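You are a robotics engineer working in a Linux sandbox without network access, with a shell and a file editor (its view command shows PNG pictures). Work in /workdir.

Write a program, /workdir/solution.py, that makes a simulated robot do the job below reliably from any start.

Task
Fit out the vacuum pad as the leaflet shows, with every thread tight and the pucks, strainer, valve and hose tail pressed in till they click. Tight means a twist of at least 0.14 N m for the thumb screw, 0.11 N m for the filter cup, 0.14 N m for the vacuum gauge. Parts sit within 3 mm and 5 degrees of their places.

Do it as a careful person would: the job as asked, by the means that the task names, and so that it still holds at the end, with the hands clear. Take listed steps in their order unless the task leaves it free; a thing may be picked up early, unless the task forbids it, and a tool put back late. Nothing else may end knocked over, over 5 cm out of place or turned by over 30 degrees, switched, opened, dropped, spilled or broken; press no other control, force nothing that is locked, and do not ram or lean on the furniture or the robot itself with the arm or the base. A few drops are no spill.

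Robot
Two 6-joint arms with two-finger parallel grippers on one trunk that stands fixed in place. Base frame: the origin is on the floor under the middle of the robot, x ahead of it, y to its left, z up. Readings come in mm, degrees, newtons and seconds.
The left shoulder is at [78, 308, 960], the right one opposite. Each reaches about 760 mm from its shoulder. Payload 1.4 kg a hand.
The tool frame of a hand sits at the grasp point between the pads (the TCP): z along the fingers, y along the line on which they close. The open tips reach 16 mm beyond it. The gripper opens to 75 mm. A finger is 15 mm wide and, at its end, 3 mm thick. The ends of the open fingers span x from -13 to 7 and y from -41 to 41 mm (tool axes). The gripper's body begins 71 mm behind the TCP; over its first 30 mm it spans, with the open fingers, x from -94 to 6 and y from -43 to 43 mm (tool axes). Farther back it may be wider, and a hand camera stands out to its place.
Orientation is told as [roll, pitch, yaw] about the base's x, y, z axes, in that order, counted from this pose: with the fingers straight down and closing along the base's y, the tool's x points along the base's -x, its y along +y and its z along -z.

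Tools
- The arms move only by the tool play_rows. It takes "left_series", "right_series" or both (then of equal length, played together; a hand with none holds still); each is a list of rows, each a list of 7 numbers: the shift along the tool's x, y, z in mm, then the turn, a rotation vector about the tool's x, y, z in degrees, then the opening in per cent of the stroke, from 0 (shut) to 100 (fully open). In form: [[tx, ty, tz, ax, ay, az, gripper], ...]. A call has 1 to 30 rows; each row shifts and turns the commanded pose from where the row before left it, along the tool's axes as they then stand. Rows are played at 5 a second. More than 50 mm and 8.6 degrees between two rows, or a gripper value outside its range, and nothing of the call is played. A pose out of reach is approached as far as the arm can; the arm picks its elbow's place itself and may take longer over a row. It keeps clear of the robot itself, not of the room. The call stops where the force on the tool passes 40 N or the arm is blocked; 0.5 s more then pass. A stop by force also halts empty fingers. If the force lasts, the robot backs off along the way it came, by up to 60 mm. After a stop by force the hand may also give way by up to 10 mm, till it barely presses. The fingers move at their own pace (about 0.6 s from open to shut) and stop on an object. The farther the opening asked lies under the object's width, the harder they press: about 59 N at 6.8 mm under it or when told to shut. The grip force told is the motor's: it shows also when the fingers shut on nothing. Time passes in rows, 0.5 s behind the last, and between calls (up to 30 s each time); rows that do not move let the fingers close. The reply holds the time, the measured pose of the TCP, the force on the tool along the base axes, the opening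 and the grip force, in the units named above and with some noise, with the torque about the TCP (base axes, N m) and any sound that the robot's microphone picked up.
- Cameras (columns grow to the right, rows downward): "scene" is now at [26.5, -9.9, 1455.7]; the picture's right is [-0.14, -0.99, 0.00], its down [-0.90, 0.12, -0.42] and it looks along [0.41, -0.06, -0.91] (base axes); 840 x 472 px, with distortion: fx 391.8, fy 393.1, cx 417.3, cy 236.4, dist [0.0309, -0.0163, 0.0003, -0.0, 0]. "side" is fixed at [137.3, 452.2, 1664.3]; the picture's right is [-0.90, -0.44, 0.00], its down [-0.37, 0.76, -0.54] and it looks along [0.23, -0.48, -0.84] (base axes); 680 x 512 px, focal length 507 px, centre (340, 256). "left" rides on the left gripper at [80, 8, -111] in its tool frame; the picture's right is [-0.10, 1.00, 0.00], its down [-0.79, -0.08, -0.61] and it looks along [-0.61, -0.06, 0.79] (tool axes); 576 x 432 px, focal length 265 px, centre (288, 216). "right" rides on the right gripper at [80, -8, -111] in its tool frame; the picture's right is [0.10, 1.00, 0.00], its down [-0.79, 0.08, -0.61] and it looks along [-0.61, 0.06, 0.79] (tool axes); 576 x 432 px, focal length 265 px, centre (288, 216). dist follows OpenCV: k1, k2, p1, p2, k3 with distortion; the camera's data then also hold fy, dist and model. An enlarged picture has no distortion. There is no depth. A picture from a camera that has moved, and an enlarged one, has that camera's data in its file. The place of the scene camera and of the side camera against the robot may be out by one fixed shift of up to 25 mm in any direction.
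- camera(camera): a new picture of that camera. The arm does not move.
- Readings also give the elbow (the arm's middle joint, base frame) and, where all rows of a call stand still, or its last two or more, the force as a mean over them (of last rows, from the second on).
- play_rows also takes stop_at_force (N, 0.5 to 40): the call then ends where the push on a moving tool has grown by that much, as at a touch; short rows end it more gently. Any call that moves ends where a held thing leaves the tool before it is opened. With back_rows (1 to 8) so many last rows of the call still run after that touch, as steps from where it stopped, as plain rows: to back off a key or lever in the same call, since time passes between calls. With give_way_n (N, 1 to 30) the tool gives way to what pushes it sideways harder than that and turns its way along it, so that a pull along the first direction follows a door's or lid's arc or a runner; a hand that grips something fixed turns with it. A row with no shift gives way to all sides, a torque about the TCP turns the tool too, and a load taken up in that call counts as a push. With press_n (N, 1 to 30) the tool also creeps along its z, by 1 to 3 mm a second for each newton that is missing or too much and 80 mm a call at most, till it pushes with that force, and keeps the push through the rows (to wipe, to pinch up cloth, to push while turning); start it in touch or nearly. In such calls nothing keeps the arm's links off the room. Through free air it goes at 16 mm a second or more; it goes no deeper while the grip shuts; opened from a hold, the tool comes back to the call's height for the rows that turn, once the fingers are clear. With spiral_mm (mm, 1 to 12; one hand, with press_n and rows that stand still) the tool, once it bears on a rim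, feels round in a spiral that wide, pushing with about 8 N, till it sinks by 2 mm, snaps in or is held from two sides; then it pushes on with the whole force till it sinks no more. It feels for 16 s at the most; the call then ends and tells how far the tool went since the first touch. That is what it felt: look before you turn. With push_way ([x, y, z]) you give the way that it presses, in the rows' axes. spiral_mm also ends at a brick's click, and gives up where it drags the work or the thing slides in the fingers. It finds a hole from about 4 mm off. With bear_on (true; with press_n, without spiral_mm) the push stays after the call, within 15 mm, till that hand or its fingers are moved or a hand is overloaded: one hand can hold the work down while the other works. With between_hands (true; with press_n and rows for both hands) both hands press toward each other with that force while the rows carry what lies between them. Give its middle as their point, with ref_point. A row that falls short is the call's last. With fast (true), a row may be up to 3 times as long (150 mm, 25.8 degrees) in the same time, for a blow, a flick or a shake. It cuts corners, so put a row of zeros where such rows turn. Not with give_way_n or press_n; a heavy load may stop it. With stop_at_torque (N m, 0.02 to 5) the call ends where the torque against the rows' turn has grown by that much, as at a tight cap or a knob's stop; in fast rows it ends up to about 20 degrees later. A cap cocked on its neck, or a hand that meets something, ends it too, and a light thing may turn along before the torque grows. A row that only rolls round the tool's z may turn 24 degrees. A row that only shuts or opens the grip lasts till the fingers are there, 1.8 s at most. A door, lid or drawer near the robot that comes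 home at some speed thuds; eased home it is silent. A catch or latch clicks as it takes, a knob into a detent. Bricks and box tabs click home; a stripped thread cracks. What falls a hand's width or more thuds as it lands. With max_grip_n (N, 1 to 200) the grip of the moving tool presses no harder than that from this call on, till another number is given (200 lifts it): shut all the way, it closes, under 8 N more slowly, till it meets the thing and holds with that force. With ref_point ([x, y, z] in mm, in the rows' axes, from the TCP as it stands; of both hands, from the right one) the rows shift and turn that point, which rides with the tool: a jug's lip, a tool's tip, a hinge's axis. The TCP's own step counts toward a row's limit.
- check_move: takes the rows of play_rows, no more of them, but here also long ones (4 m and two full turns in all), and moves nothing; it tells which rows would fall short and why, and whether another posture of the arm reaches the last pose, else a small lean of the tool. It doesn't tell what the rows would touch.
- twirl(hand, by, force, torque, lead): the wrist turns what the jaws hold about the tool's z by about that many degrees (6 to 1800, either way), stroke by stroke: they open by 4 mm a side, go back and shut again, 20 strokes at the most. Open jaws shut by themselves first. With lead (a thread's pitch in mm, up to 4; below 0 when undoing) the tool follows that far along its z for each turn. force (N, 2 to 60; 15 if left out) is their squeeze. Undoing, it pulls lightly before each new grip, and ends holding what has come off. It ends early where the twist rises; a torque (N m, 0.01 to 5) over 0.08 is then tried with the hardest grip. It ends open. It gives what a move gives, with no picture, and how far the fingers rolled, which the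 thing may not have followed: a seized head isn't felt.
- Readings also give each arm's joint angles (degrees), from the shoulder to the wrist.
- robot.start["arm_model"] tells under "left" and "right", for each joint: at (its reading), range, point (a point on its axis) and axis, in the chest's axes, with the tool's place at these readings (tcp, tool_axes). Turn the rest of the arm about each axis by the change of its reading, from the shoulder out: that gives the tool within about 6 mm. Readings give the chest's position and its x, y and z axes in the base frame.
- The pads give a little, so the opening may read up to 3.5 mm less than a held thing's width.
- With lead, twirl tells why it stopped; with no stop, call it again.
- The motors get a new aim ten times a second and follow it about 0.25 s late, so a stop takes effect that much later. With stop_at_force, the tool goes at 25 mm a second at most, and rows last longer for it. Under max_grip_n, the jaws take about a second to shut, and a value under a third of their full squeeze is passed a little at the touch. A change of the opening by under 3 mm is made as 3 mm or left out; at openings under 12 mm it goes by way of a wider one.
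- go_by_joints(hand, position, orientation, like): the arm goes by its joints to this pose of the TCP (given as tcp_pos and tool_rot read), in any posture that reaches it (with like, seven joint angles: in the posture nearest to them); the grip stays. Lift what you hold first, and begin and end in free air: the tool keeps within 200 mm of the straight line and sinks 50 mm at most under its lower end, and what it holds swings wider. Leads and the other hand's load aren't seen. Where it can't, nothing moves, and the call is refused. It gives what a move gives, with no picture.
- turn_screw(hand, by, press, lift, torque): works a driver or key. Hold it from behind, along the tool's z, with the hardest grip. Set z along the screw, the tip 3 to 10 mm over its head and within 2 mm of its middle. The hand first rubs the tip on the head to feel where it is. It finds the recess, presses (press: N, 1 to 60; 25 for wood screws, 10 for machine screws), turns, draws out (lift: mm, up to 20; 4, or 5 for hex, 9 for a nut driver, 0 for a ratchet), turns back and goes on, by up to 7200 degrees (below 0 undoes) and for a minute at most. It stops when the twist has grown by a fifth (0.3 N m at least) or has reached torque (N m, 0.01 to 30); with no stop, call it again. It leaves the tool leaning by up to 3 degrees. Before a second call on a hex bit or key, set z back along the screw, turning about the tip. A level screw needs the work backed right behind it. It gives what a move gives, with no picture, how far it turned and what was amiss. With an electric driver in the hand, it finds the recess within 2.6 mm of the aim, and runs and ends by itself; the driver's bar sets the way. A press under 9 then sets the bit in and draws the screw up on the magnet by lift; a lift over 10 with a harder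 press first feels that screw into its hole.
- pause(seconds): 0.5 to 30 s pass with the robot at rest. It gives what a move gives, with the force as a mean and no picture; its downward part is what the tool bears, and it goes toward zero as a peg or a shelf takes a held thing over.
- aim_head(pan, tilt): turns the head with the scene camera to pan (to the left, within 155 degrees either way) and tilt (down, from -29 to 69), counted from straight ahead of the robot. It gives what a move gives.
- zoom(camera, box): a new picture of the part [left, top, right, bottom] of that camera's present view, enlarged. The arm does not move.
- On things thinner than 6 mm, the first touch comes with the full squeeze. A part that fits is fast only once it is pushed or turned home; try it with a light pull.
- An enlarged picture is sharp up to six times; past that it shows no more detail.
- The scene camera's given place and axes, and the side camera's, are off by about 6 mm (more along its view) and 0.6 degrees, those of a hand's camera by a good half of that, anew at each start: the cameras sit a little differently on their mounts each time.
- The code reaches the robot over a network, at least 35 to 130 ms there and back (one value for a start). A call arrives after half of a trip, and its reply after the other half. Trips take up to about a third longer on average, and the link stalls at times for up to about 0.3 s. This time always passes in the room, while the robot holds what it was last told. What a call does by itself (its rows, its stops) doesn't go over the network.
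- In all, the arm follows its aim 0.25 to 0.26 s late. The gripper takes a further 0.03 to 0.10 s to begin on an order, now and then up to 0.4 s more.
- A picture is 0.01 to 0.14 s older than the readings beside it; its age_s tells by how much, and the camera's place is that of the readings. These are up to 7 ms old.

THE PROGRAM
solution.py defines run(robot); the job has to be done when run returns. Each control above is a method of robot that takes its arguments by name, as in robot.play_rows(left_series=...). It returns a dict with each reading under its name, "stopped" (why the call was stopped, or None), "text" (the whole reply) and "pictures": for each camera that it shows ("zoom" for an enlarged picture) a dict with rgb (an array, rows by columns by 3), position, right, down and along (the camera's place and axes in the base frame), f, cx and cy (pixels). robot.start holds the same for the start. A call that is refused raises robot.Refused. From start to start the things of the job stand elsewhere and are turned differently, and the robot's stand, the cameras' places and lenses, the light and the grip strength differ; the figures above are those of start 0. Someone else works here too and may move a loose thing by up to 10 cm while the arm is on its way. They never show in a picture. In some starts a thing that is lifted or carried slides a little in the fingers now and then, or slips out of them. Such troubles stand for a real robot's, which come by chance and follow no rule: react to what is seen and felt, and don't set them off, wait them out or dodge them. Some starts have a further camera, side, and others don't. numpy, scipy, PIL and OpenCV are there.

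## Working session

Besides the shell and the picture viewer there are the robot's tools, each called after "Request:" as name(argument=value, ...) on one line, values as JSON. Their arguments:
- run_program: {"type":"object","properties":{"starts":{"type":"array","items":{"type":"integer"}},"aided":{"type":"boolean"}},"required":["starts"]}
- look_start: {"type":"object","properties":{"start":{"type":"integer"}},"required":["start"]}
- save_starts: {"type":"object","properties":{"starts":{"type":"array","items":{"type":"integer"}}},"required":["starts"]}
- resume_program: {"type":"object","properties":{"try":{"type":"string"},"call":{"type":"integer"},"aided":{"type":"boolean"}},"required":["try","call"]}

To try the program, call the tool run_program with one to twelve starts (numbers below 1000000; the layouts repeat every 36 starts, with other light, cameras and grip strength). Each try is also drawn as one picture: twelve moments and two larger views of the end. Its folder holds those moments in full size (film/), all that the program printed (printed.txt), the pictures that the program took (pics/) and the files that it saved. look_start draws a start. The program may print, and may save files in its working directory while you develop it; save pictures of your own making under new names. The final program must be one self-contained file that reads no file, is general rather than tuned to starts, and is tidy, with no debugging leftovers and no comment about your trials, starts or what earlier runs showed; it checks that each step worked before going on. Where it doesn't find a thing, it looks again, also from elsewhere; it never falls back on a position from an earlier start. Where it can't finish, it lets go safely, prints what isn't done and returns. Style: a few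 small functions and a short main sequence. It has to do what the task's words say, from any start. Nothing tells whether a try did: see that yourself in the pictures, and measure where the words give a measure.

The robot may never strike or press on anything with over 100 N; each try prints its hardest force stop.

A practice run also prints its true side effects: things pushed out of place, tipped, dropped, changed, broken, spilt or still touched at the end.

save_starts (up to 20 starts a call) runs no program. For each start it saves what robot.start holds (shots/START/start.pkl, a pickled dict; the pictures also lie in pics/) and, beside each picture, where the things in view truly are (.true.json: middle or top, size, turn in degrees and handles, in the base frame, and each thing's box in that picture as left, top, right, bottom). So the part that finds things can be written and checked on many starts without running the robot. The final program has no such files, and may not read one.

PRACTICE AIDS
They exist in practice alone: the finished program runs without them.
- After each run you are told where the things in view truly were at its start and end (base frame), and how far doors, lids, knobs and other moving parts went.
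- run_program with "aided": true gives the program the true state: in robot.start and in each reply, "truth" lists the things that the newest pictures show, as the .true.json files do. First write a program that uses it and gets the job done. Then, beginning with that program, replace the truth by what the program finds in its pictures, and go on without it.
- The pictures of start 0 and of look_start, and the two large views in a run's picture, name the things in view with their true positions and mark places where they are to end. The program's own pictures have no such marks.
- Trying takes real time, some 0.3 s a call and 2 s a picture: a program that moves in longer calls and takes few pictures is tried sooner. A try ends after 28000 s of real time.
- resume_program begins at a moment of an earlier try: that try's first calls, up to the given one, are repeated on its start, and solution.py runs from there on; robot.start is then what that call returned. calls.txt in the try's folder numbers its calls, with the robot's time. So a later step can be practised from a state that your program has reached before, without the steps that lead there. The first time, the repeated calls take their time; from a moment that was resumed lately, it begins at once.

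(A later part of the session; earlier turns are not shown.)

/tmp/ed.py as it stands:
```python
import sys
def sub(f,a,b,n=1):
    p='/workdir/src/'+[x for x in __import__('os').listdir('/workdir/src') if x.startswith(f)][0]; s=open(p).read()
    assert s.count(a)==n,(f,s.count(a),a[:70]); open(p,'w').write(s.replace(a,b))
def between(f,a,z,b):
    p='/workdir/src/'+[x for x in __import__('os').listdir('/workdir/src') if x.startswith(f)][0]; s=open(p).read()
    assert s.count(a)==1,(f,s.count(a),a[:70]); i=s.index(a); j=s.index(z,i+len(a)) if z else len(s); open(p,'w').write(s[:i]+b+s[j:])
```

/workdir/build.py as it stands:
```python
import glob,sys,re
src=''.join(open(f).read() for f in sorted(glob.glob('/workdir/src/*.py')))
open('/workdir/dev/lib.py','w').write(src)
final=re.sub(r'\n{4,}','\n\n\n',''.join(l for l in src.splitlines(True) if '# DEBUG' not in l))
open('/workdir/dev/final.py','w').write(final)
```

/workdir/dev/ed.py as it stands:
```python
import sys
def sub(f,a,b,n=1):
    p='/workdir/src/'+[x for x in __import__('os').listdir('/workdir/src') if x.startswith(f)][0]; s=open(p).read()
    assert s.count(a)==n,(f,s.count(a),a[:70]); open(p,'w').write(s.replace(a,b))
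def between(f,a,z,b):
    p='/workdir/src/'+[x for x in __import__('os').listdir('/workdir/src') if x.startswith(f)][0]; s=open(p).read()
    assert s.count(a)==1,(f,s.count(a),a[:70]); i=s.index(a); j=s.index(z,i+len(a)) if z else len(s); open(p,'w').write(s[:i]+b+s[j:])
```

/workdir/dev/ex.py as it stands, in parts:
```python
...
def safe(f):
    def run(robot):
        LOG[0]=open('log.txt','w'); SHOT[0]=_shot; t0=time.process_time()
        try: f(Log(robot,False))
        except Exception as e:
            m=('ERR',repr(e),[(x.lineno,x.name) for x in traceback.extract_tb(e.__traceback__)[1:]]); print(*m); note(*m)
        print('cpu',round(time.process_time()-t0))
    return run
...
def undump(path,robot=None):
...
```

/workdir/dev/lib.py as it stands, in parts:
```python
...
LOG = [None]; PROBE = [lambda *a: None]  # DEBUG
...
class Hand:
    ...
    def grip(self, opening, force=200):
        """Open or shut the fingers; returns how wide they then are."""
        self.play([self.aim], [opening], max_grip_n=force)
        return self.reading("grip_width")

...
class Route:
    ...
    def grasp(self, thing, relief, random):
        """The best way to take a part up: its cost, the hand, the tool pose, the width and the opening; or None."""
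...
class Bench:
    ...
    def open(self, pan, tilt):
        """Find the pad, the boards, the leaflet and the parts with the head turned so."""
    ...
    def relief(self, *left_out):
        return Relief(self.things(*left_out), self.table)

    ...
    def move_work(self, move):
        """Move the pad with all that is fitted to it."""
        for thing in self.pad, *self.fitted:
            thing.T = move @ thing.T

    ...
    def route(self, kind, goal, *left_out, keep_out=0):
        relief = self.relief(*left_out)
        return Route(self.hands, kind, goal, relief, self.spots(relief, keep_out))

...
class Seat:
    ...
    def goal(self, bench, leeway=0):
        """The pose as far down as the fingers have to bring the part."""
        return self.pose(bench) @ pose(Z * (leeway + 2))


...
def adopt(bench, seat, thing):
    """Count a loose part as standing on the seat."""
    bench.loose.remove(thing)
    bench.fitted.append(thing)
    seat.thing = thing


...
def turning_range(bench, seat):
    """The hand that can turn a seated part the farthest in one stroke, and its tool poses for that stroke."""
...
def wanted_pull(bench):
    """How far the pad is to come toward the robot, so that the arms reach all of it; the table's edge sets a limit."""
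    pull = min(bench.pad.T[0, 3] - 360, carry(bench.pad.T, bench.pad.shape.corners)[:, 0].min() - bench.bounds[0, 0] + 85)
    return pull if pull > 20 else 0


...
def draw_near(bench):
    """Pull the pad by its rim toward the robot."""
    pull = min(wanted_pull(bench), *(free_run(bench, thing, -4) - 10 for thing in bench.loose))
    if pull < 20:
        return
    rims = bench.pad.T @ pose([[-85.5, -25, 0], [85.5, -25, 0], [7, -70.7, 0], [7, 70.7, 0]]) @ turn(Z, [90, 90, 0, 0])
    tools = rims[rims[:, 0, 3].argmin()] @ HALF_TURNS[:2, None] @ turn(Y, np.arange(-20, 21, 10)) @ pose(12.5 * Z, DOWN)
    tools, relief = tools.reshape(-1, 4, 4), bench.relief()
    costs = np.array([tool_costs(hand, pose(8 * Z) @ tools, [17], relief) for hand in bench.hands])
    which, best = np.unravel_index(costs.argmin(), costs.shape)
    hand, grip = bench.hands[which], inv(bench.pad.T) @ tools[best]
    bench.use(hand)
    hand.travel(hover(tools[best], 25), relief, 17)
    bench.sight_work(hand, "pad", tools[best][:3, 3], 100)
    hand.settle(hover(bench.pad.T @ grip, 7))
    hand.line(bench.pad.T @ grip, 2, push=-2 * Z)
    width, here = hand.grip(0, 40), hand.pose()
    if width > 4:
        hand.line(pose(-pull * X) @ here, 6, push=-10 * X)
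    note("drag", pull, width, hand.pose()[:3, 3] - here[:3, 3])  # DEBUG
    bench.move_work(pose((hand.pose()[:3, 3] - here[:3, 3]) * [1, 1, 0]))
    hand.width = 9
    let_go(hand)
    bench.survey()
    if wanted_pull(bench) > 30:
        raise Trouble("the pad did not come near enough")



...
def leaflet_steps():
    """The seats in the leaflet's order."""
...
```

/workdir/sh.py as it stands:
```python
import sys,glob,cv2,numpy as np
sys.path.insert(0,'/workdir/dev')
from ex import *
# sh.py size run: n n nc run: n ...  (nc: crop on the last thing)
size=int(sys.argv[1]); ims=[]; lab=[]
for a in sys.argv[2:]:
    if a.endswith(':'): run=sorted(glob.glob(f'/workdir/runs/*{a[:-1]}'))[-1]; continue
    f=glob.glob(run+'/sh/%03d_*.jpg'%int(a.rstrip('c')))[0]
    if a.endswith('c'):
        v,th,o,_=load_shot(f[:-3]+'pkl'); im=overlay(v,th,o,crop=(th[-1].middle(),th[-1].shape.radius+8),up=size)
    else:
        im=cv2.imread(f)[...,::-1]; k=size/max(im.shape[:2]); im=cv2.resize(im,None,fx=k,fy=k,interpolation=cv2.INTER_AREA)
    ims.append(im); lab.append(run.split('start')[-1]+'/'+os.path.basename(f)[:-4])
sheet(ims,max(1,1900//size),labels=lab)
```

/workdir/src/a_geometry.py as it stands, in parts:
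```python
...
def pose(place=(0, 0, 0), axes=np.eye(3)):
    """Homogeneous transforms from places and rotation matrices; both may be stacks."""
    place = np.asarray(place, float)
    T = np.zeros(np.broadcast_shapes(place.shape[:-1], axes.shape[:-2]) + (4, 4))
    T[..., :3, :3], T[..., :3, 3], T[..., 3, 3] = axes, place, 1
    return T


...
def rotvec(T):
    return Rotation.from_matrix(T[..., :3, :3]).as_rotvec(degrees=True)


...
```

```bash
cd /workdir/dev; python3 - <<'EOF'
from ed import *
sub('h_','width, here = hand.grip(0, 40), hand.pose()','width, here = hand.grip(0, 30), hand.pose()')
EOF
cd /workdir; python3 build.py; ls -la dev/ck | head -30; cat src_dummy 2>/dev/null; cat dev/src_ctx12/*.py > /tmp/oldlib.py; cat > /tmp/cmp.py <<'EOF'
import sys,time,glob; sys.path.insert(0,'/workdir/dev')
if sys.argv[1]=='old':
    import importlib.util
    sp=importlib.util.spec_from_file_location('lib','/tmp/oldlib.py'); m=importlib.util.module_from_spec(sp); sys.modules['lib']=m; sp.loader.exec_module(m)
from ex import *
LOG[0]=open('/dev/null','w')
for f in sys.argv[2:]:
    b=undump(f); t0=time.process_time()
    for h in b.hands: h.setbacks=[]; h.held=None
    b.move_work(pose(-wanted_pull(b)*X)); seats=leaflet_steps(); out=[]
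    for seat in seats:
        things=[t for t in b.loose if t.kind==seat.kind]
        if not things: out.append('--'); continue
        t=things[0]
        g=b.route(seat.kind,seat.goal(b),t).grasp(t,b.relief(t),np.random.default_rng(0))
        out.append('%s%.0f/%.0f'%(g.hand.name[0],g.cost,g.effort) if g else 'NONE')
        adopt(b,seat,t); t.T=seat.pose(b)
        if seat.fasten is screw_home:
            try: out[-1]+='t%d'%len(turning_range(b,seat)[1])
            except Trouble: out[-1]+='tNONE'
    print(f.split('/')[-1],' '.join(out),round(time.process_time()-t0),flush=True)
EOF
```

```text
total 2113672
drwxr-xr-x  2 agent agent     4096 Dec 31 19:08 .
drwxr-xr-x 14 agent agent     4096 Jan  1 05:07 ..
-rw-r--r--  1 agent agent 22890335 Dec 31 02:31 b0.pkl
-rw-r--r--  1 agent agent 25413000 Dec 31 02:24 b1.pkl
-rw-r--r--  1 agent agent 24673213 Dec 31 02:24 b10.pkl
-rw-r--r--  1 agent agent 23006093 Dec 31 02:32 b11.pkl
-rw-r--r--  1 agent agent 27762106 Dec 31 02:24 b12.pkl
-rw-r--r--  1 agent agent 28267760 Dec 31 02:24 b13.pkl
-rw-r--r--  1 agent agent 25812750 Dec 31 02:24 b14.pkl
-rw-r--r--  1 agent agent 25380519 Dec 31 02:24 b15.pkl
-rw-r--r--  1 agent agent 26530681 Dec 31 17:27 b16.pkl
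-rw-r--r--  1 agent agent 27356040 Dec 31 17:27 b17.pkl
-rw-r--r--  1 agent agent 27047540 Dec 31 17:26 b18.pkl
-rw-r--r--  1 agent agent 27319560 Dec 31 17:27 b19.pkl
-rw-r--r--  1 agent agent 25783184 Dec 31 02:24 b2.pkl
-rw-r--r--  1 agent agent 29174380 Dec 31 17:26 b20.pkl
-rw-r--r--  1 agent agent 27760098 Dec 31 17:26 b21.pkl
-rw-r--r--  1 agent agent 28324560 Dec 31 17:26 b22.pkl
-rw-r--r--  1 agent agent 28744318 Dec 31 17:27 b23.pkl
-rw-r--r--  1 agent agent 22197713 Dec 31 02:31 b3.pkl
-rw-r--r--  1 agent agent 26290860 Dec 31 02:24 b4.pkl
-rw-r--r--  1 agent agent 24145853 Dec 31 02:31 b5.pkl
-rw-r--r--  1 agent agent 22342307 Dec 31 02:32 b6.pkl
-rw-r--r--  1 agent agent 23489069 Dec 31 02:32 b7.pkl
-rw-r--r--  1 agent agent 24155693 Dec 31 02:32 b8.pkl
-rw-r--r--  1 agent agent 25320101 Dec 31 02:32 b9.pkl
-rw-r--r--  1 agent agent 29716395 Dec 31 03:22 c4.pkl
-rw-r--r--  1 agent agent 25216275 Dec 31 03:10 d0.pkl
-rw-r--r--  1 agent agent 27738986 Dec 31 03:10 d1.pkl
```

```bash
cd /workdir/dev; export OMP_NUM_THREADS=1; (timeout 400 python3 /tmp/cmp.py old ck/b1.pkl ck/b10.pkl ck/b17.pkl > /tmp/old.txt 2>&1 &) ; timeout 400 python3 /tmp/cmp.py new ck/b1.pkl ck/b10.pkl ck/b17.pkl > /tmp/new.txt 2>&1; cat /tmp/old.txt /tmp/new.txt
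```

```text
b1.pkl -- -- -- -- -- -- -- -- -- -- -- -- -- -- -- -- -- -- 0
b10.pkl -- -- -- -- -- -- -- -- -- -- -- -- -- -- -- -- -- -- 0
b17.pkl -- -- -- -- -- -- -- -- -- -- -- -- -- -- -- -- -- -- 0
b1.pkl -- -- -- -- -- -- -- -- -- -- -- -- -- -- -- -- -- -- 0
b10.pkl -- -- -- -- -- -- -- -- -- -- -- -- -- -- -- -- -- -- 0
b17.pkl -- -- -- -- -- -- -- -- -- -- -- -- -- -- -- -- -- -- 0
```

```bash
cd /workdir/dev; export OMP_NUM_THREADS=1; ls -t ck | head -50 | tr '\n' ' '; python3 - <<'EOF'
from ex import *
for f in 'b1','b17','d1':
    b=undump('ck/%s.pkl'%f); print(f,[t.kind for t in b.loose],[t.kind for t in b.fitted])
EOF
```

```text
tips.pkl hr.pkl p23.pkl p22.pkl p21.pkl p20.pkl p19.pkl p18.pkl p17.pkl p16.pkl p15.pkl p14.pkl p13.pkl p12.pkl p11.pkl p10.pkl p9.pkl p8.pkl p7.pkl p6.pkl p4.pkl p5.pkl p2.pkl p3.pkl p0.pkl p1.pkl b17.pkl b19.pkl b23.pkl b16.pkl b22.pkl b20.pkl b21.pkl b18.pkl t3.pkl tour3.pkl t10.pkl tour10.pkl t1.pkl tour1.pkl t23.pkl tour23.pkl t2.pkl tour2.pkl t22.pkl tour22.pkl t4.pkl tour4.pkl t16.pkl tour16.pkl b1 [] []
b17 [] []
d1 ['manifold', 'fence', 'puck', 'puck', 'puck', 'puck', 'valve', 'long strip', 'long strip', 'short strip', 'short strip', 'gauge', 'screw', 'screw', 'strainer', 'hose tail', 'cartridge', 'cup'] []
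```

```bash
cd /workdir/dev; export OMP_NUM_THREADS=1; (timeout 400 python3 /tmp/cmp.py old ck/p1.pkl ck/p10.pkl ck/p17.pkl > /tmp/old.txt 2>&1 &) ; timeout 400 python3 /tmp/cmp.py new ck/p1.pkl ck/p10.pkl ck/p17.pkl > /tmp/new.txt 2>&1; cat /tmp/old.txt /tmp/new.txt
```

```text
p1.pkl r5/4 r15/7t21 r2/2t21 l37/11 l3/3 l3/3 l39/11 l10/8 l4/4 l5/4 NONE l3/3 l3/2 r3/2 r3/2t21 NONEt18 l39/17 r4/2 8
p10.pkl r8/7 r2/2t21 r21/2t21 l10/5 l38/11 l7/4 r23/8 r52/10 l24/16 l5/3 l13/6 l5/4 r15/7 r3/2 r3/2t21 r8/4t10 r3/2 r3/2 10
p17.pkl r4/3 r2/2t21 r21/2t21 l3/3 l5/5 l5/5 l4/4 r23/5 l3/3 l4/3 l4/3 l3/3 l3/2 r2/2 r2/2t21 r3/2t19 NONE r3/2 10
p1.pkl r5/4 r21/3t21 r2/2t21 l37/11 l3/3 l3/3 l43/10 l10/8 l5/5 l5/4 NONE l4/3 l3/3 r3/2 r3/2t21 NONEt18 l40/19 r5/2 17
p10.pkl r9/8 r2/2t21 r21/2t21 l13/6 r38/11 l8/3 r23/8 r52/10 l30/13 l6/3 l15/7 l6/4 r16/8 r3/3 r3/2t21 r9/5t10 r3/2 r3/2 17
p17.pkl r4/3 r2/2t21 r21/2t21 l3/3 l5/5 l5/5 l4/4 r23/5 l3/3 l4/3 l4/3 l4/3 l4/2 r2/2 r2/2t21 r3/3t19 NONE r3/2 17
```

```bash
cd /workdir; cat > solution.py <<'EOF'
import sys; sys.path.insert(0,'/workdir/dev')
from ex import *
run=safe(lib.run)
EOF
cp -r src dev/src_057; rm -rf runs/04[0-5]_start*/sh runs/04[0-5]_start*/pics
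```

```text
(no output)
```

Request:
run_program(starts=[24,25,26,27])

```text
start 24: the program ran to its end; ended at 931 s after 764 calls; force stops 0; side effects: none; picture: runs/057_start24/film.png
truly, at the start (base frame, mm): vacuum pad middle [406.0, 28.0, 758.0], turned -4.0 degrees; long seal strip middle [460.0, 380.0, 764.0], turned -90.0 degrees; long seal strip middle [460.0, 336.0, 764.0], turned -90.0 degrees; short seal strip middle [460.0, 292.0, 764.0], turned -90.0 degrees; short seal strip middle [408.0, 242.0, 764.0], turned 74.0 degrees; wooden fence middle [460.0, 200.0, 770.0], turned 0.0 degrees; manifold block middle [478.0, -416.0, 769.0], turned 95.0 degrees; filter cartridge middle [475.0, -247.0, 770.0], turned 37.0 degrees; thumb screw middle [320.0, -300.0, 767.0], turned -90.0 degrees; thumb screw middle [327.0, -407.0, 748.0], turned -5.0 degrees; bronze strainer middle [320.0, -245.0, 758.0], turned -90.0 degrees; support puck middle [399.0, 419.0, 748.0], turned 30.0 degrees; support puck middle [285.0, 440.0, 748.0], turned 164.0 degrees; support puck middle [320.0, 265.0, 757.0], turned -90.0 degrees; support puck middle [282.0, 254.0, 747.0], turned -83.0 degrees; filter cup middle [472.0, -190.0, 778.0], turned -90.0 degrees
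truly, at the end (base frame, mm): vacuum pad middle [406.0, 27.0, 758.0], turned -4.0 degrees; long seal strip middle [460.0, 380.0, 764.0], turned -90.0 degrees; long seal strip middle [460.0, 336.0, 764.0], turned -90.0 degrees; short seal strip middle [460.0, 292.0, 764.0], turned -90.0 degrees; short seal strip middle [408.0, 242.0, 764.0], turned 74.0 degrees; wooden fence middle [460.0, 200.0, 770.0], turned 0.0 degrees; manifold block middle [466.0, 8.0, 780.0], turned -5.0 degrees; filter cartridge middle [475.0, -247.0, 770.0], turned 37.0 degrees; thumb screw middle [504.0, 46.0, 775.0], turned -10.0 degrees; thumb screw middle [499.0, -33.0, 780.0], turned 99.0 degrees; bronze strainer middle [320.0, -245.0, 758.0], turned -90.0 degrees; support puck middle [399.0, 419.0, 748.0], turned 30.0 degrees; support puck middle [285.0, 440.0, 748.0], turned 164.0 degrees; support puck middle [320.0, 265.0, 757.0], turned -90.0 degrees; support puck middle [282.0, 254.0, 747.0], turned -83.0 degrees; filter cup middle [472.0, -190.0, 778.0], turned -90.0 degrees
Trying again, as no room to turn the screw
Trying again, as no room to turn the screw
Trying again, as no room to turn the screw
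Trying again, as no room to turn the screw
Trying again, as no room to turn the screw
Trying again, as no room to turn the screw
Trying again, as no room to turn the screw
Trying again, as no room to turn the screw
Trying again, as no room to turn the screw
Trying again, as no room to turn the screw
Not done, because no room to turn the screw: screw, puck, puck, puck, puck, strainer, long strip, long strip, short strip, short strip, fence, cartridge, cup, gauge, hose tail, valve
cpu 140

start 25: the program ran to its end; ended at 1497 s after 1157 calls; force stops 0; side effects: none; picture: runs/057_start25/film.png
truly, at the start (base frame, mm): vacuum pad middle [516.0, -50.0, 758.0], turned -91.0 degrees; long seal strip middle [560.0, 330.0, 764.0], turned -90.0 degrees; long seal strip middle [560.0, 286.0, 764.0], turned -90.0 degrees; short seal strip middle [560.0, 242.0, 764.0], turned -90.0 degrees; short seal strip middle [560.0, 198.0, 764.0], turned -90.0 degrees; wooden fence middle [560.0, 150.0, 770.0], turned 0.0 degrees; manifold block middle [560.0, -361.0, 778.0], turned -90.0 degrees; filter cartridge middle [518.0, -240.0, 770.0], turned -90.0 degrees; thumb screw middle [527.0, -472.0, 748.0], turned -59.0 degrees; thumb screw middle [404.0, -449.0, 748.0], turned 35.0 degrees; bronze strainer middle [420.0, -295.0, 758.0], turned -90.0 degrees; support puck middle [427.0, 394.0, 748.0], turned 116.0 degrees; support puck middle [352.0, 351.0, 748.0], turned -79.0 degrees; support puck middle [420.0, 215.0, 757.0], turned -90.0 degrees; support puck middle [381.0, 113.0, 748.0], turned 92.0 degrees; filter cup middle [573.0, -276.0, 778.0], turned 123.0 degrees
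truly, at the end (base frame, mm): vacuum pad middle [410.0, -48.0, 758.0], turned -91.0 degrees; long seal strip middle [397.0, 61.0, 779.0], turned -91.0 degrees; long seal strip middle [395.0, -60.0, 781.0], turned -91.0 degrees; short seal strip middle [471.0, 1.0, 779.0], turned 179.0 degrees; short seal strip middle [321.0, 3.0, 779.0], turned 179.0 degrees; wooden fence middle [560.0, 150.0, 770.0], turned 0.0 degrees; manifold block middle [394.0, -109.0, 780.0], turned -91.0 degrees; filter cartridge middle [518.0, -240.0, 770.0], turned -90.0 degrees; thumb screw middle [434.0, -145.0, 775.0], turned -159.0 degrees; thumb screw middle [354.0, -144.0, 775.0], turned -115.0 degrees; bronze strainer middle [396.0, 1.0, 777.0], turned 149.0 degrees; support puck middle [434.0, -27.0, 777.0], turned 85.0 degrees; support puck middle [358.0, -26.0, 777.0], turned 175.0 degrees; support puck middle [359.0, 28.0, 777.0], turned -120.0 degrees; support puck middle [435.0, 27.0, 777.0], turned 93.0 degrees; filter cup middle [573.0, -276.0, 778.0], turned 123.0 degrees
Trying again, as the screw had to be shoved
Trying again, as the long strip had to be shoved
Trying again, as the long strip is wedged
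Trying again, as the long strip is not where it was
Trying again, as the long strip is wedged
Trying again, as there is no way to take the long strip
Trying again, as the long strip is wedged
Trying again, as the long strip had to be shoved
Trying again, as the long strip is wedged
Trying again, as the long strip had to be shoved
Trying again, as the long strip is wedged
Not done, because the long strip is wedged: long strip, fence, cartridge, cup, gauge, hose tail, valve
cpu 240

start 26: the program ran to its end; ended at 2313 s after 1818 calls; force stops 0; side effects: none; picture: runs/057_start26/film.png
truly, at the start (base frame, mm): vacuum pad middle [480.0, -90.0, 758.0], turned -90.0 degrees; long seal strip middle [510.0, 280.0, 764.0], turned -90.0 degrees; long seal strip middle [510.0, 236.0, 764.0], turned -90.0 degrees; short seal strip middle [398.0, 68.0, 746.0], turned -162.0 degrees; short seal strip middle [501.0, 169.0, 764.0], turned 114.0 degrees; wooden fence middle [510.0, 100.0, 770.0], turned 0.0 degrees; manifold block middle [485.0, -447.0, 778.0], turned 0.0 degrees; filter cartridge middle [426.0, -330.0, 770.0], turned -146.0 degrees; thumb screw middle [370.0, -400.0, 767.0], turned -90.0 degrees; thumb screw middle [330.0, -447.0, 748.0], turned 121.0 degrees; bronze strainer middle [370.0, -345.0, 758.0], turned -90.0 degrees; support puck middle [367.0, 355.0, 748.0], turned -83.0 degrees; support puck middle [411.0, 344.0, 748.0], turned 159.0 degrees; support puck middle [370.0, 165.0, 757.0], turned -90.0 degrees; support puck middle [326.0, 209.0, 748.0], turned -173.0 degrees; filter cup middle [522.0, -290.0, 778.0], turned -90.0 degrees
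truly, at the end (base frame, mm): vacuum pad middle [378.0, -86.0, 758.0], turned -90.0 degrees; long seal strip middle [363.0, 23.0, 779.0], turned -90.0 degrees; long seal strip middle [364.0, -98.0, 779.0], turned -90.0 degrees; short seal strip middle [288.0, -38.0, 779.0], turned -180.0 degrees; short seal strip middle [438.0, -37.0, 779.0], turned 0.0 degrees; wooden fence middle [477.0, -37.0, 772.0], turned -90.0 degrees; manifold block middle [364.0, -147.0, 780.0], turned -90.0 degrees; filter cartridge middle [337.0, -146.0, 802.0], turned -57.0 degrees; thumb screw middle [404.0, -183.0, 775.0], turned -93.0 degrees; thumb screw middle [324.0, -183.0, 775.0], turned -150.0 degrees; bronze strainer middle [363.0, -38.0, 777.0], turned 166.0 degrees; support puck middle [401.0, -11.0, 777.0], turned -112.0 degrees; support puck middle [402.0, -65.0, 777.0], turned 35.0 degrees; support puck middle [325.0, -11.0, 777.0], turned -119.0 degrees; support puck middle [326.0, -65.0, 777.0], turned 83.0 degrees; filter cup middle [336.0, -147.0, 804.0], turned 121.0 degrees
Trying again, as the screw had to be shoved
Trying again, as the long strip is not where it was
Trying again, as the short strip had to be shoved
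Trying again, as the cartridge had to be shoved
Trying again, as the manifold is not where it was
cpu 272

start 27: the program ran to its end; ended at 2586 s after 1941 calls; force stops 0; side effects: none; picture: runs/057_start27/film.png
truly, at the start (base frame, mm): vacuum pad middle [430.0, -40.0, 758.0], turned -90.0 degrees; long seal strip middle [542.0, 370.0, 746.0], turned -100.0 degrees; long seal strip middle [460.0, 286.0, 764.0], turned -90.0 degrees; short seal strip middle [433.0, 312.0, 764.0], turned 90.0 degrees; short seal strip middle [447.0, 234.0, 764.0], turned -85.0 degrees; wooden fence middle [460.0, 150.0, 770.0], turned 0.0 degrees; manifold block middle [453.0, -398.0, 778.0], turned 58.0 degrees; filter cartridge middle [370.0, -192.0, 749.0], turned -1.0 degrees; thumb screw middle [320.0, -350.0, 767.0], turned -90.0 degrees; thumb screw middle [297.0, -444.0, 748.0], turned -10.0 degrees; bronze strainer middle [320.0, -295.0, 758.0], turned -90.0 degrees; support puck middle [320.0, 315.0, 757.0], turned -90.0 degrees; support puck middle [415.0, 403.0, 748.0], turned -40.0 degrees; support puck middle [261.0, 187.0, 748.0], turned -146.0 degrees; support puck middle [280.0, 357.0, 748.0], turned -147.0 degrees; filter cup middle [472.0, -240.0, 778.0], turned -90.0 degrees
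truly, at the end (base frame, mm): vacuum pad middle [363.0, -39.0, 758.0], turned -90.0 degrees; long seal strip middle [350.0, -51.0, 779.0], turned -90.0 degrees; long seal strip middle [350.0, 69.0, 779.0], turned -90.0 degrees; short seal strip middle [425.0, 11.0, 779.0], turned 0.0 degrees; short seal strip middle [274.0, 10.0, 779.0], turned -180.0 degrees; wooden fence middle [463.0, 10.0, 772.0], turned -90.0 degrees; manifold block middle [350.0, -101.0, 780.0], turned -90.0 degrees; filter cartridge middle [322.0, -100.0, 802.0], turned -169.0 degrees; thumb screw middle [390.0, -136.0, 775.0], turned -90.0 degrees; thumb screw middle [310.0, -136.0, 775.0], turned -112.0 degrees; bronze strainer middle [349.0, 9.0, 777.0], turned -136.0 degrees; support puck middle [387.0, -18.0, 777.0], turned 148.0 degrees; support puck middle [311.0, 36.0, 777.0], turned 5.0 degrees; support puck middle [311.0, -18.0, 777.0], turned 17.0 degrees; support puck middle [387.0, 36.0, 777.0], turned -72.0 degrees; filter cup middle [322.0, -100.0, 804.0], turned -34.0 degrees
Trying again, as the puck is not where it was
Trying again, as the fingers missed the long strip
Trying again, as stopped in row 9 (left hand): the arm was blocked; the commanded pose is now the measured one
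cpu 306
```

```bash
cd /workdir; for s in 24 25 26 27; do echo "== $s"; grep -E "TROUBLE|STOPPED|SHORT|ASTRAY|anchor|stands.*strip|review" runs/057_start$s/log.txt | cut -c1-170; done
```

```text
== 24
anchor left [-1.  -0.2  3.3  0.  -0.3 -0.1]
anchor left [-2.   0.8 -1.7  0.  -0.1 -0.3]
anchor right [-1.6  1.6  2.5  0.  -0.1  0.1]
anchor right [ 0.1 -2.9  2.7  0.4 -0.1 -0.1]
anchor right [-1.9 -1.5 -0.8  0.3 -0.2 -0.1]
anchor right [ 3.3  3.1  6.8 -0.9  0.6  0.2]
anchor right [ 3.5 -0.2 -1.1  0.   0.1  0.1]
TROUBLE no room to turn the screw 729.8
anchor right [ 3.5  3.5  1.8 -0.2  0.1  0. ]
TROUBLE no room to turn the screw 750.2
anchor right [ 0.8 -1.8  1.7  0.3  0.1 -0.1]
TROUBLE no room to turn the screw 771.8
TROUBLE no room to turn the screw 792.5
anchor right [ 0.3  1.3  3.8 -0.3 -0.4  0.1]
TROUBLE no room to turn the screw 813.6
TROUBLE no room to turn the screw 834.0
TROUBLE no room to turn the screw 855.1
anchor right [-1.5 -2.8  3.1 -0.   0.1 -0.2]
TROUBLE no room to turn the screw 876.6
TROUBLE no room to turn the screw 897.9
TROUBLE no room to turn the screw 919.3
== 25
TROUBLE the screw had to be shoved 393.4
stands long strip [ 1.1 -0.3  0.3]
stands long strip [0.5 4.5 3.9]
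stands short strip [-0.3 -1.9 -1. ]
stands short strip [1.8 0.5 2.1]
===== review 1278.7
TROUBLE the long strip had to be shoved 1317.6
TROUBLE the long strip is wedged 1338.7
TROUBLE the long strip is not where it was 1348.4
TROUBLE the long strip is wedged 1368.3
TROUBLE there is no way to take the long strip 1371.7
TROUBLE the long strip is wedged 1396.9
TROUBLE the long strip had to be shoved 1423.4
TROUBLE the long strip is wedged 1445.1
TROUBLE the long strip had to be shoved 1466.5
TROUBLE the long strip is wedged 1488.6
== 26
TROUBLE the screw had to be shoved 420.7
anchor left [ 1.1 -1.4  4.5  0.5  0.3 -0.1]
TROUBLE the long strip is not where it was 973.8
stands long strip [2.5 1.3 2.4]
stands long strip [1.6 0.6 1.4]
stands short strip [1.3 0.1 1.3]
TROUBLE the short strip had to be shoved 1340.5
stands short strip [2.4 1.  2.6]
===== review 1545.1
TROUBLE the cartridge had to be shoved 1679.9
TROUBLE the manifold is not where it was 2194.9
===== review 2274.8
== 27
anchor left [-1.   1.   3.3 -0.   0.  -0.1]
TROUBLE the puck is not where it was 720.9
anchor right [-1.3  0.1  2.9  0.   0.   0. ]
stands long strip [2.4 0.8 1.9]
TROUBLE the fingers missed the long strip 1323.7
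STOPPED play_rows 1357.6 stopped in row 9 (left hand): the arm was blocked; the commanded pose is now the measured one
SHORT [] 10 ['fit_part', 'fetch', 'set_down', 'travel', 'follow']
TROUBLE stopped in row 9 (left hand): the arm was blocked; the commanded pose is now the measured one 1357.6
anchor left [ 1.1  1.8  1.3 -0.3  0.1  0. ]
stands long strip [ 0.8 -0.   1. ]
stands short strip [1.  0.1 1.1]
stands short strip [2.  0.4 1.9]
===== review 1741.7
stands long strip [1.4 0.1 1.5]
===== review 1875.5
anchor left [-1.3 -3.1 -1.   0.2 -0.3 -0.1]
===== review 2530.5
anchor left [-1.1  1.3  2.  -0.1  0.2 -0.1]
anchor left [-0.8  1.   3.6  0.   0.2 -0.1]
```

```bash
cd /workdir; awk '/===== 9 long/,/===== 10 short/' runs/057_start25/log.txt | cut -c1-190 | grep -v settle | tail -62; echo ...; awk '/===== review/,0' runs/057_start25/log.txt | cut -c1-190 | grep -v "settle\|gone" | head -90
```

```text
  gone 27.0 [12.1 -4.2 -1.4] [-2.6, -0.8, 0.2]
TROUBLE the long strip had to be shoved 1317.6
found long strip 0.7 [395.4 -67.4  43.2] 0.53
   #74 survey
 work pad 0.69 [-1.3  1.2 -0.3  0.2 -0.  -0.2]
measure long strip 0.84 [  0.4  -0.3   3.2 -33.2  -0.1   0.1]
   #75 measure
TROUBLE the long strip is wedged 1338.7
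 rest/free 0.77 0.81 28.3 [ 1.7 -0.1  3.6]
   #76 inspect
 seen long strip 0.77 4.48 [ 2.  -2.1 -1.8] 16.37
take long strip right 9.67 9.17 tilt 16.37 12 19
   #77 hover
 seen long strip 0.61 4.53 [0.1 1.8 0. ] 16.33
TROUBLE the long strip is not where it was 1348.4
found long strip 0.6 [395.4 -67.4  43.2] 0.4
   #78 survey
 work pad 0.64 [-1.4  1.   0.5  0.3 -0.1 -0.3]
measure long strip 0.83 [ -1.2  -0.3   3.4 -33.2  -0.2   0.1]
   #79 measure
TROUBLE the long strip is wedged 1368.3
 rest/free 0.77 0.86 29.44 [ 2.4 -0.9  1.8]
   #80 inspect
 seen long strip 0.77 6.1 [-1.9 -0.5 -0. ] 33.61
awkward None None [49.7]
TROUBLE there is no way to take the long strip 1371.7
found long strip 0.6 [395.4 -67.4  43.2] 0.54
   #81 survey
 work pad 0.68 [-1.4  1.   0.6  0.1  0.1 -0.3]
measure long strip 0.67 [  0.7  -0.1   3.6 -33.   -0.2   0.1]
   #82 measure
TROUBLE the long strip is wedged 1396.9
 rest/free 0.82 0.84 18.52 [-5.5 -4.1  4.5]
   #83 inspect
 seen long strip 0.82 6.08 [ 2.2 -0.4  0.1] 33.57
awkward None 56.0 [50.1]
shove long strip left 56.0 [20.  0.  0.] tilt 10.75
  gone 7.0 [ 6.1  1.  -0.5] [-2.4, 2.8, 0.8]
  gone 17.0 [11.1  1.9 -0.5] [-3.3, 3.3, 0.8]
  gone 27.0 [13.4  4.   0.8] [-3.4, 2.0, 0.9]
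TROUBLE the long strip had to be shoved 1423.4
found long strip 0.6 [395.4 -67.1  43.2] 0.55
   #84 survey
 work pad 0.68 [-1.3  1.4 -1.2 -0.1 -0.1 -0.5]
measure long strip 0.83 [ -0.7  -0.9   2.9 -33.1  -0.4   0.1]
   #85 measure
TROUBLE the long strip is wedged 1445.1
 rest/free 0.9 0.9 33.53 [ 0.6 -1.9  3.2]
   #86 inspect
 seen long strip 0.9 6.19 [1.5 0.4 0.2] 33.71
awkward None 48.38 [50.5]
shove long strip right 48.38 [-20.   0.   0.] tilt 17.57
  gone 7.0 [-6.9 -0.8 -2. ] [2.3, 1.5, -0.7]
  gone 17.0 [-10.2   0.4   2.2] [1.9, 1.1, 0.5]
  gone 27.0 [-20.3   1.1   2.8] [2.6, 1.2, 0.3]
TROUBLE the long strip had to be shoved 1466.5
found long strip 0.59 [395.5 -67.4  42.9] 0.51
   #87 survey
 work pad 0.69 [-1.3  0.9  0.9  0.2  0.  -0.5]
measure long strip 0.83 [ -0.2  -0.3   3.4 -32.7  -0.2   0.1]
   #88 measure
TROUBLE the long strip is wedged 1488.6
...
===== review 1278.7
 work pad 0.84 [0.9 1.8 0.  0.1 0.1 0.2]
measure long strip 0.86 [-0.4 -0.   0.8  0.8  0.2 -0.3]
   #69 measure
 work pad 0.66 [-2.5  0.8  0.7  0.2  0.2 -0.2]
measure long strip 0.8 [ -1.   -0.7   3.6 -33.    0.    0.1]
   #70 measure
 work pad 0.57 [ 2.1 -1.  -0.2  0.  -0.   0.1]
measure short strip 0.86 [-1.5 -0.3  0.3  0.2 -0.1 -0. ]
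   #71 measure
 work pad 0.62 [-2.2  0.3  0.7  0.1 -0.1  0.1]
measure short strip 0.84 [ 1.9  0.5  0.6 -0.  -0.3 -0.1]
   #72 measure
===== 9 long strip 1297.1
 rest/free 0.76 0.84 26.44 [ 4.2 -4.8 10.4]
   #73 inspect
 seen long strip 0.76 5.76 [ 1.  -2.7 -0. ] 32.96
awkward None 55.91 [50.]
shove long strip right 55.91 [20.  0.  0.] tilt 14.99
TROUBLE the long strip had to be shoved 1317.6
found long strip 0.7 [395.4 -67.4  43.2] 0.53
   #74 survey
 work pad 0.69 [-1.3  1.2 -0.3  0.2 -0.  -0.2]
measure long strip 0.84 [  0.4  -0.3   3.2 -33.2  -0.1   0.1]
   #75 measure
TROUBLE the long strip is wedged 1338.7
 rest/free 0.77 0.81 28.3 [ 1.7 -0.1  3.6]
   #76 inspect
 seen long strip 0.77 4.48 [ 2.  -2.1 -1.8] 16.37
take long strip right 9.67 9.17 tilt 16.37 12 19
   #77 hover
 seen long strip 0.61 4.53 [0.1 1.8 0. ] 16.33
TROUBLE the long strip is not where it was 1348.4
found long strip 0.6 [395.4 -67.4  43.2] 0.4
   #78 survey
 work pad 0.64 [-1.4  1.   0.5  0.3 -0.1 -0.3]
measure long strip 0.83 [ -1.2  -0.3   3.4 -33.2  -0.2   0.1]
   #79 measure
TROUBLE the long strip is wedged 1368.3
 rest/free 0.77 0.86 29.44 [ 2.4 -0.9  1.8]
   #80 inspect
 seen long strip 0.77 6.1 [-1.9 -0.5 -0. ] 33.61
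awkward None None [49.7]
TROUBLE there is no way to take the long strip 1371.7
found long strip 0.6 [395.4 -67.4  43.2] 0.54
   #81 survey
 work pad 0.68 [-1.4  1.   0.6  0.1  0.1 -0.3]
measure long strip 0.67 [  0.7  -0.1   3.6 -33.   -0.2   0.1]
   #82 measure
TROUBLE the long strip is wedged 1396.9
 rest/free 0.82 0.84 18.52 [-5.5 -4.1  4.5]
   #83 inspect
 seen long strip 0.82 6.08 [ 2.2 -0.4  0.1] 33.57
awkward None 56.0 [50.1]
shove long strip left 56.0 [20.  0.  0.] tilt 10.75
TROUBLE the long strip had to be shoved 1423.4
found long strip 0.6 [395.4 -67.1  43.2] 0.55
   #84 survey
 work pad 0.68 [-1.3  1.4 -1.2 -0.1 -0.1 -0.5]
measure long strip 0.83 [ -0.7  -0.9   2.9 -33.1  -0.4   0.1]
   #85 measure
TROUBLE the long strip is wedged 1445.1
 rest/free 0.9 0.9 33.53 [ 0.6 -1.9  3.2]
   #86 inspect
 seen long strip 0.9 6.19 [1.5 0.4 0.2] 33.71
awkward None 48.38 [50.5]
shove long strip right 48.38 [-20.   0.   0.] tilt 17.57
TROUBLE the long strip had to be shoved 1466.5
found long strip 0.59 [395.5 -67.4  42.9] 0.51
   #87 survey
 work pad 0.69 [-1.3  0.9  0.9  0.2  0.  -0.5]
measure long strip 0.83 [ -0.2  -0.3   3.4 -32.7  -0.2   0.1]
   #88 measure
TROUBLE the long strip is wedged 1488.6
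```

```bash
cd /workdir; grep -n "=====" runs/057_start25/log.txt | head -20 | tr '\n' ';'; echo; n=$(grep -n "===== 9 long" runs/057_start25/log.txt | head -1 | cut -d: -f1); m=$(grep -n "===== 10 short" runs/057_start25/log.txt | head -1 | cut -d: -f1); sed -n "$n,${m}p" runs/057_start25/log.txt | grep -v settle | cut -c1-170 | tail -42; python3 sh.py 400 057_start25: 56 57 58 70 75 86
```

```text
26:===== 0 manifold 145.2;47:===== 1 screw 186.3;100:===== 2 screw 367.3;164:===== 3 puck 579.5;199:===== 4 puck 637.3;237:===== 5 puck 695.7;274:===== 6 puck 747.5;322:===== 7 strainer 829.1;357:===== 8 long strip 885.1;413:===== 9 long strip 987.9;467:===== 10 short strip 1084.9;522:===== 11 short strip 1183.8;579:===== review 1278.7;592:===== 9 long strip 1297.1;
   #54 inspect
 seen long strip 0.92 5.59 [-0.2  1.3 -0.3] 1.06
take long strip left 4.71 3.47 tilt 9.45 12 28
   #55 hover
 seen long strip 0.84 5.9 [ 3.6 -3.8 -0. ] 0.48
 grip 10.4 [ 0.9  0.9  0.  -0.1  0.2 -0.2]
 lifted 13.74 [2.4, 0.1, -0.5]
 strip width 10.4 12
 held 0.86 [ 0.5 -0.1  0.6 -0.   0.2  0.1]
arrive long strip 1.23 tilt 9.84
 work pad 0.63 [-1.6 -2.  -0.2  0.1  0.  -0.3]
 held 0.85 [-0.2 -0.   0.3  0.   0.1 -0. ]
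   #56 aim
  ways [ 1 -1  1] 5 -4.68
 work pad 0.61 [ 0.1 -0.5  0.2 -0.1 -0.1  0. ]
 held 0.85 [-1.2  0.   0.5 -0.  -0.  -0. ]
   #57 aim
  lay (-4, -3, 1.5, 16, 3) [-1.1  1.   6.7 15.5  2.5 -0.4] [1.0, 0.7, 2.7]
  lay (0.5, -3, 1.5, 16, 3) [ 0.8 -0.1  7.6 15.8  2.6 -0.3] [4.3, -0.3, 1.6]
  lay (0.5, -3, 1.5, 16) [ 0.6  0.4  3.9 15.6  0.2 -0.1] [-1.0, 1.6, 3.0]
  lay (0.5, 0.5, 0.5, 16) [-1.8  3.1  4.  15.6  0.2  0.2] [1.5, -2.5, 4.1]
  lay (0.5, 0.5, 0) [-0.2  2.2  2.  -0.2  0.2  0.1] [-1.7, 1.1, 3.4]
  lay (-1, 0, 0) [-2.5  2.9  2.2 -0.4  0.   0.2] [-3.0, 3.2, 4.3]
  lay (0, -1, 0) [-0.5 -0.2  2.5 -0.1  0.  -0. ] [2.4, 0.8, 5.9]
  lay (1, 0, 0) [ 0.3  0.1  2.4 -0.1 -0.2 -0.1] [3.6, -0.3, 4.6]
  lay (0, 1, 0) [-2.4  3.   2.3 -0.1  0.2  0.2] [2.2, -2.9, 4.0]
  lay (0, 0, 0) [-0.1  0.7  1.7 -0.1  0.  -0. ] [-1.7, 3.1, 4.6]
 work pad 0.65 [ 0.1  0.4  1.2  0.  -0.  -0. ]
measure long strip 0.81 [-0.2  0.2  0.9  0.  -0.5 -0.1]
   #58 measure
 work pad 0.64 [-0.3 -0.8 -1.1 -0.1 -0.1 -0.1]
  poke 4.0 [0.9, -0.5, 2.9] [-1.6  0.2  0.9]
  poke 8.0 [-1.1, 0.3, 8.2] [-2.2  1.  -0.6]
  poke 4 [-1.0, 0.7, 5.3] [-1.4  0.7  0.5]
  poke 4.0 [0.5, -0.8, 4.3] [-0.1 -1.7  7. ]
  poke 8.0 [-0.6, 1.0, 5.8] [-2.2 -0.5  5.6]
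  poke 4 [0.0, 0.1, 1.2] [-1.1  2.7  4.5]
  poke 4.0 [-0.3, -2.3, 4.4] [-0.8 -2.   4.1]
  poke 8.0 [-1.0, -2.0, 6.1] [-2.2 -2.   2.6]
  poke 4 [1.1, -2.0, 5.7] [-0.8 -1.9  3.9]
stands long strip [0.5 4.5 3.9]
===== 10 short strip 1084.9
```

View /workdir/pics/m.png

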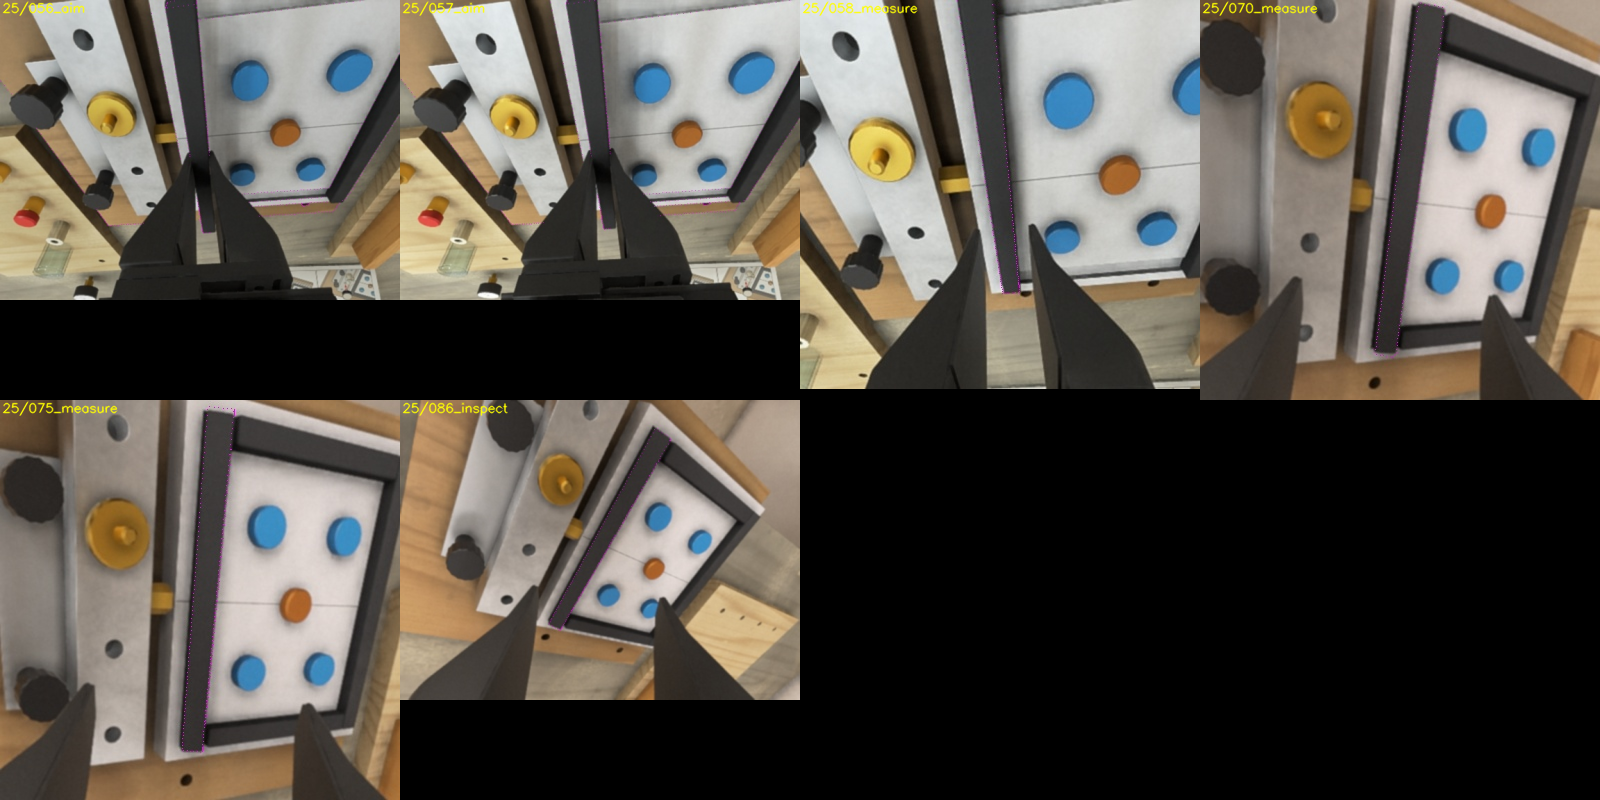

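```bash
cd /workdir; grep -B22 -A14 "^STOPPED" runs/057_start27/log.txt | grep -v settle | cut -c1-170; echo; grep -E "=====|strokes|arrive|take|drag|set down" runs/057_start24/log.txt | cut -c1-150 | head -30; cd dev; OMP_NUM_THREADS=1 python3 - <<'EOF'
from ex import *
for k in range(24):
    b=undump('ck/p%d.pkl'%k); print(k,b.centre[:2].round(),b.pad.T[:2,3].round(),round(rotvec(b.pad.T)[2]),round(wanted_pull(b)),end=' | ')
EOF
```

```text
take long strip left 6.3 5.46 tilt 9.52 12 19
   #73 hover
 seen long strip 0.8 6.66 [-0.4  1.1  0. ] 2.37
 grip 0.0 [ 1.5 -0.4  0.9 -0.   0.1  0.1]
TROUBLE the fingers missed the long strip 1323.7
   #74 survey
 rest/free 0.82 0.83 2.34 [-0.5  1.8  3.8]
   #75 inspect
 seen long strip 0.82 6.73 [ 17.4   4.3 -12.3] 0.24
take long strip left 9.1 8.59 tilt 0.24 12 28
   #76 hover
 seen long strip 0.81 6.74 [-0.1  0.   0.2] 0.15
 grip 11.4 [ 0.4 -0.1 -0.4  0.1  0.1 -0.1]
 lifted 8.8 [2.1, 0.8, -1.6]
 strip width 11.4 12
 held 0.78 [-0.8  0.  -0.   0.   0.   0. ]
set down 30.4 [370.5 406.9 763.6] tilt 60.0 150.0
STOPPED play_rows 1357.6 stopped in row 9 (left hand): the arm was blocked; the commanded pose is now the measured one
SHORT [] 10 ['fit_part', 'fetch', 'set_down', 'travel', 'follow']
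TROUBLE stopped in row 9 (left hand): the arm was blocked; the commanded pose is now the measured one 1357.6
 lifted 10.41 [-1.2, -2.3, 0.4]
set down 52.47 [315.7 236.7 782.5] tilt 0.11 90.0
   #77 survey
 rest/free 0.87 0.83 90.55 [0.  0.2 0.1]
   #78 inspect
 seen long strip 0.87 6.17 [-3.1 -1.8  0.3] 90.26
take long strip left 32.7 2.34 tilt 0.27 13 29
anchor left [ 1.1  1.8  1.3 -0.3  0.1  0. ]
   #79 hover
 seen long strip 0.82 6.66 [0.4 1.6 0.1] 89.79

===== 0 manifold 138.1
take manifold right 22.39 7.13 tilt 18.75 36 52
set down 15.27 [ 428.2 -301.2  792.2] tilt 0.02 0.0
take manifold right 6.59 4.77 tilt 9.99 36 52
arrive manifold 1.7 tilt 12.12
===== 1 screw 234.5
take screw right 7.76 3.33 tilt 30.02 22.0 38.0
arrive screw 4.34 tilt 30.11
strokes left 4 1
===== 2 screw 675.0
take screw right 14.72 6.81 tilt 37.94 22.0 38.0
arrive screw 8.01 tilt 40.57
0 [ 472. -111.] [467. -58.] 1 107 | 1 [514. 127.] [499. 175.] 0 124 | 2 [493. -44.] [467.   4.] 3 107 | 3 [514. -37.] [499.  11.] 0 125 | 4 [461. -95.] [447. -47.] 0 87 | 5 [438. -21.] [425.  28.] -1 65 | 6 [ 528. -100.] [506. -49.] 1 116 | 7 [427. -79.] [446. -22.] -2 86 | 8 [ 425. -110.] [411. -62.] 0 51 | 9 [374. -52.] [360.  -4.] 0 0 | 10 [516. -78.] [588. -59.] -94 125 | 11 [499.   6.] [490.  42.] 0 128 | 12 [417. -28.] [403.  20.] 0 43 | 13 [380. -78.] [388. -29.] 5 28 | 14 [491. -30.] [476.  18.] 0 116 | 15 [490. -23.] [476.  26.] 0 116 | 16 [519.  13.] [493.  65.] -1 111 | 17 [451. -37.] [437.  11.] 0 77 | 18 [ 483. -100.] [443. -57.] -3 83 | 19 [473. -26.] [459.  22.] 0 99 | 20 [425. -10.] [395.  41.] 3 35 | 21 [ 437. -100.] [423. -51.] 0 63 | 22 [441. -38.] [426.   1.] -1 66 | 23 [414. -35.] [395.  12.] 2 35 | 
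```

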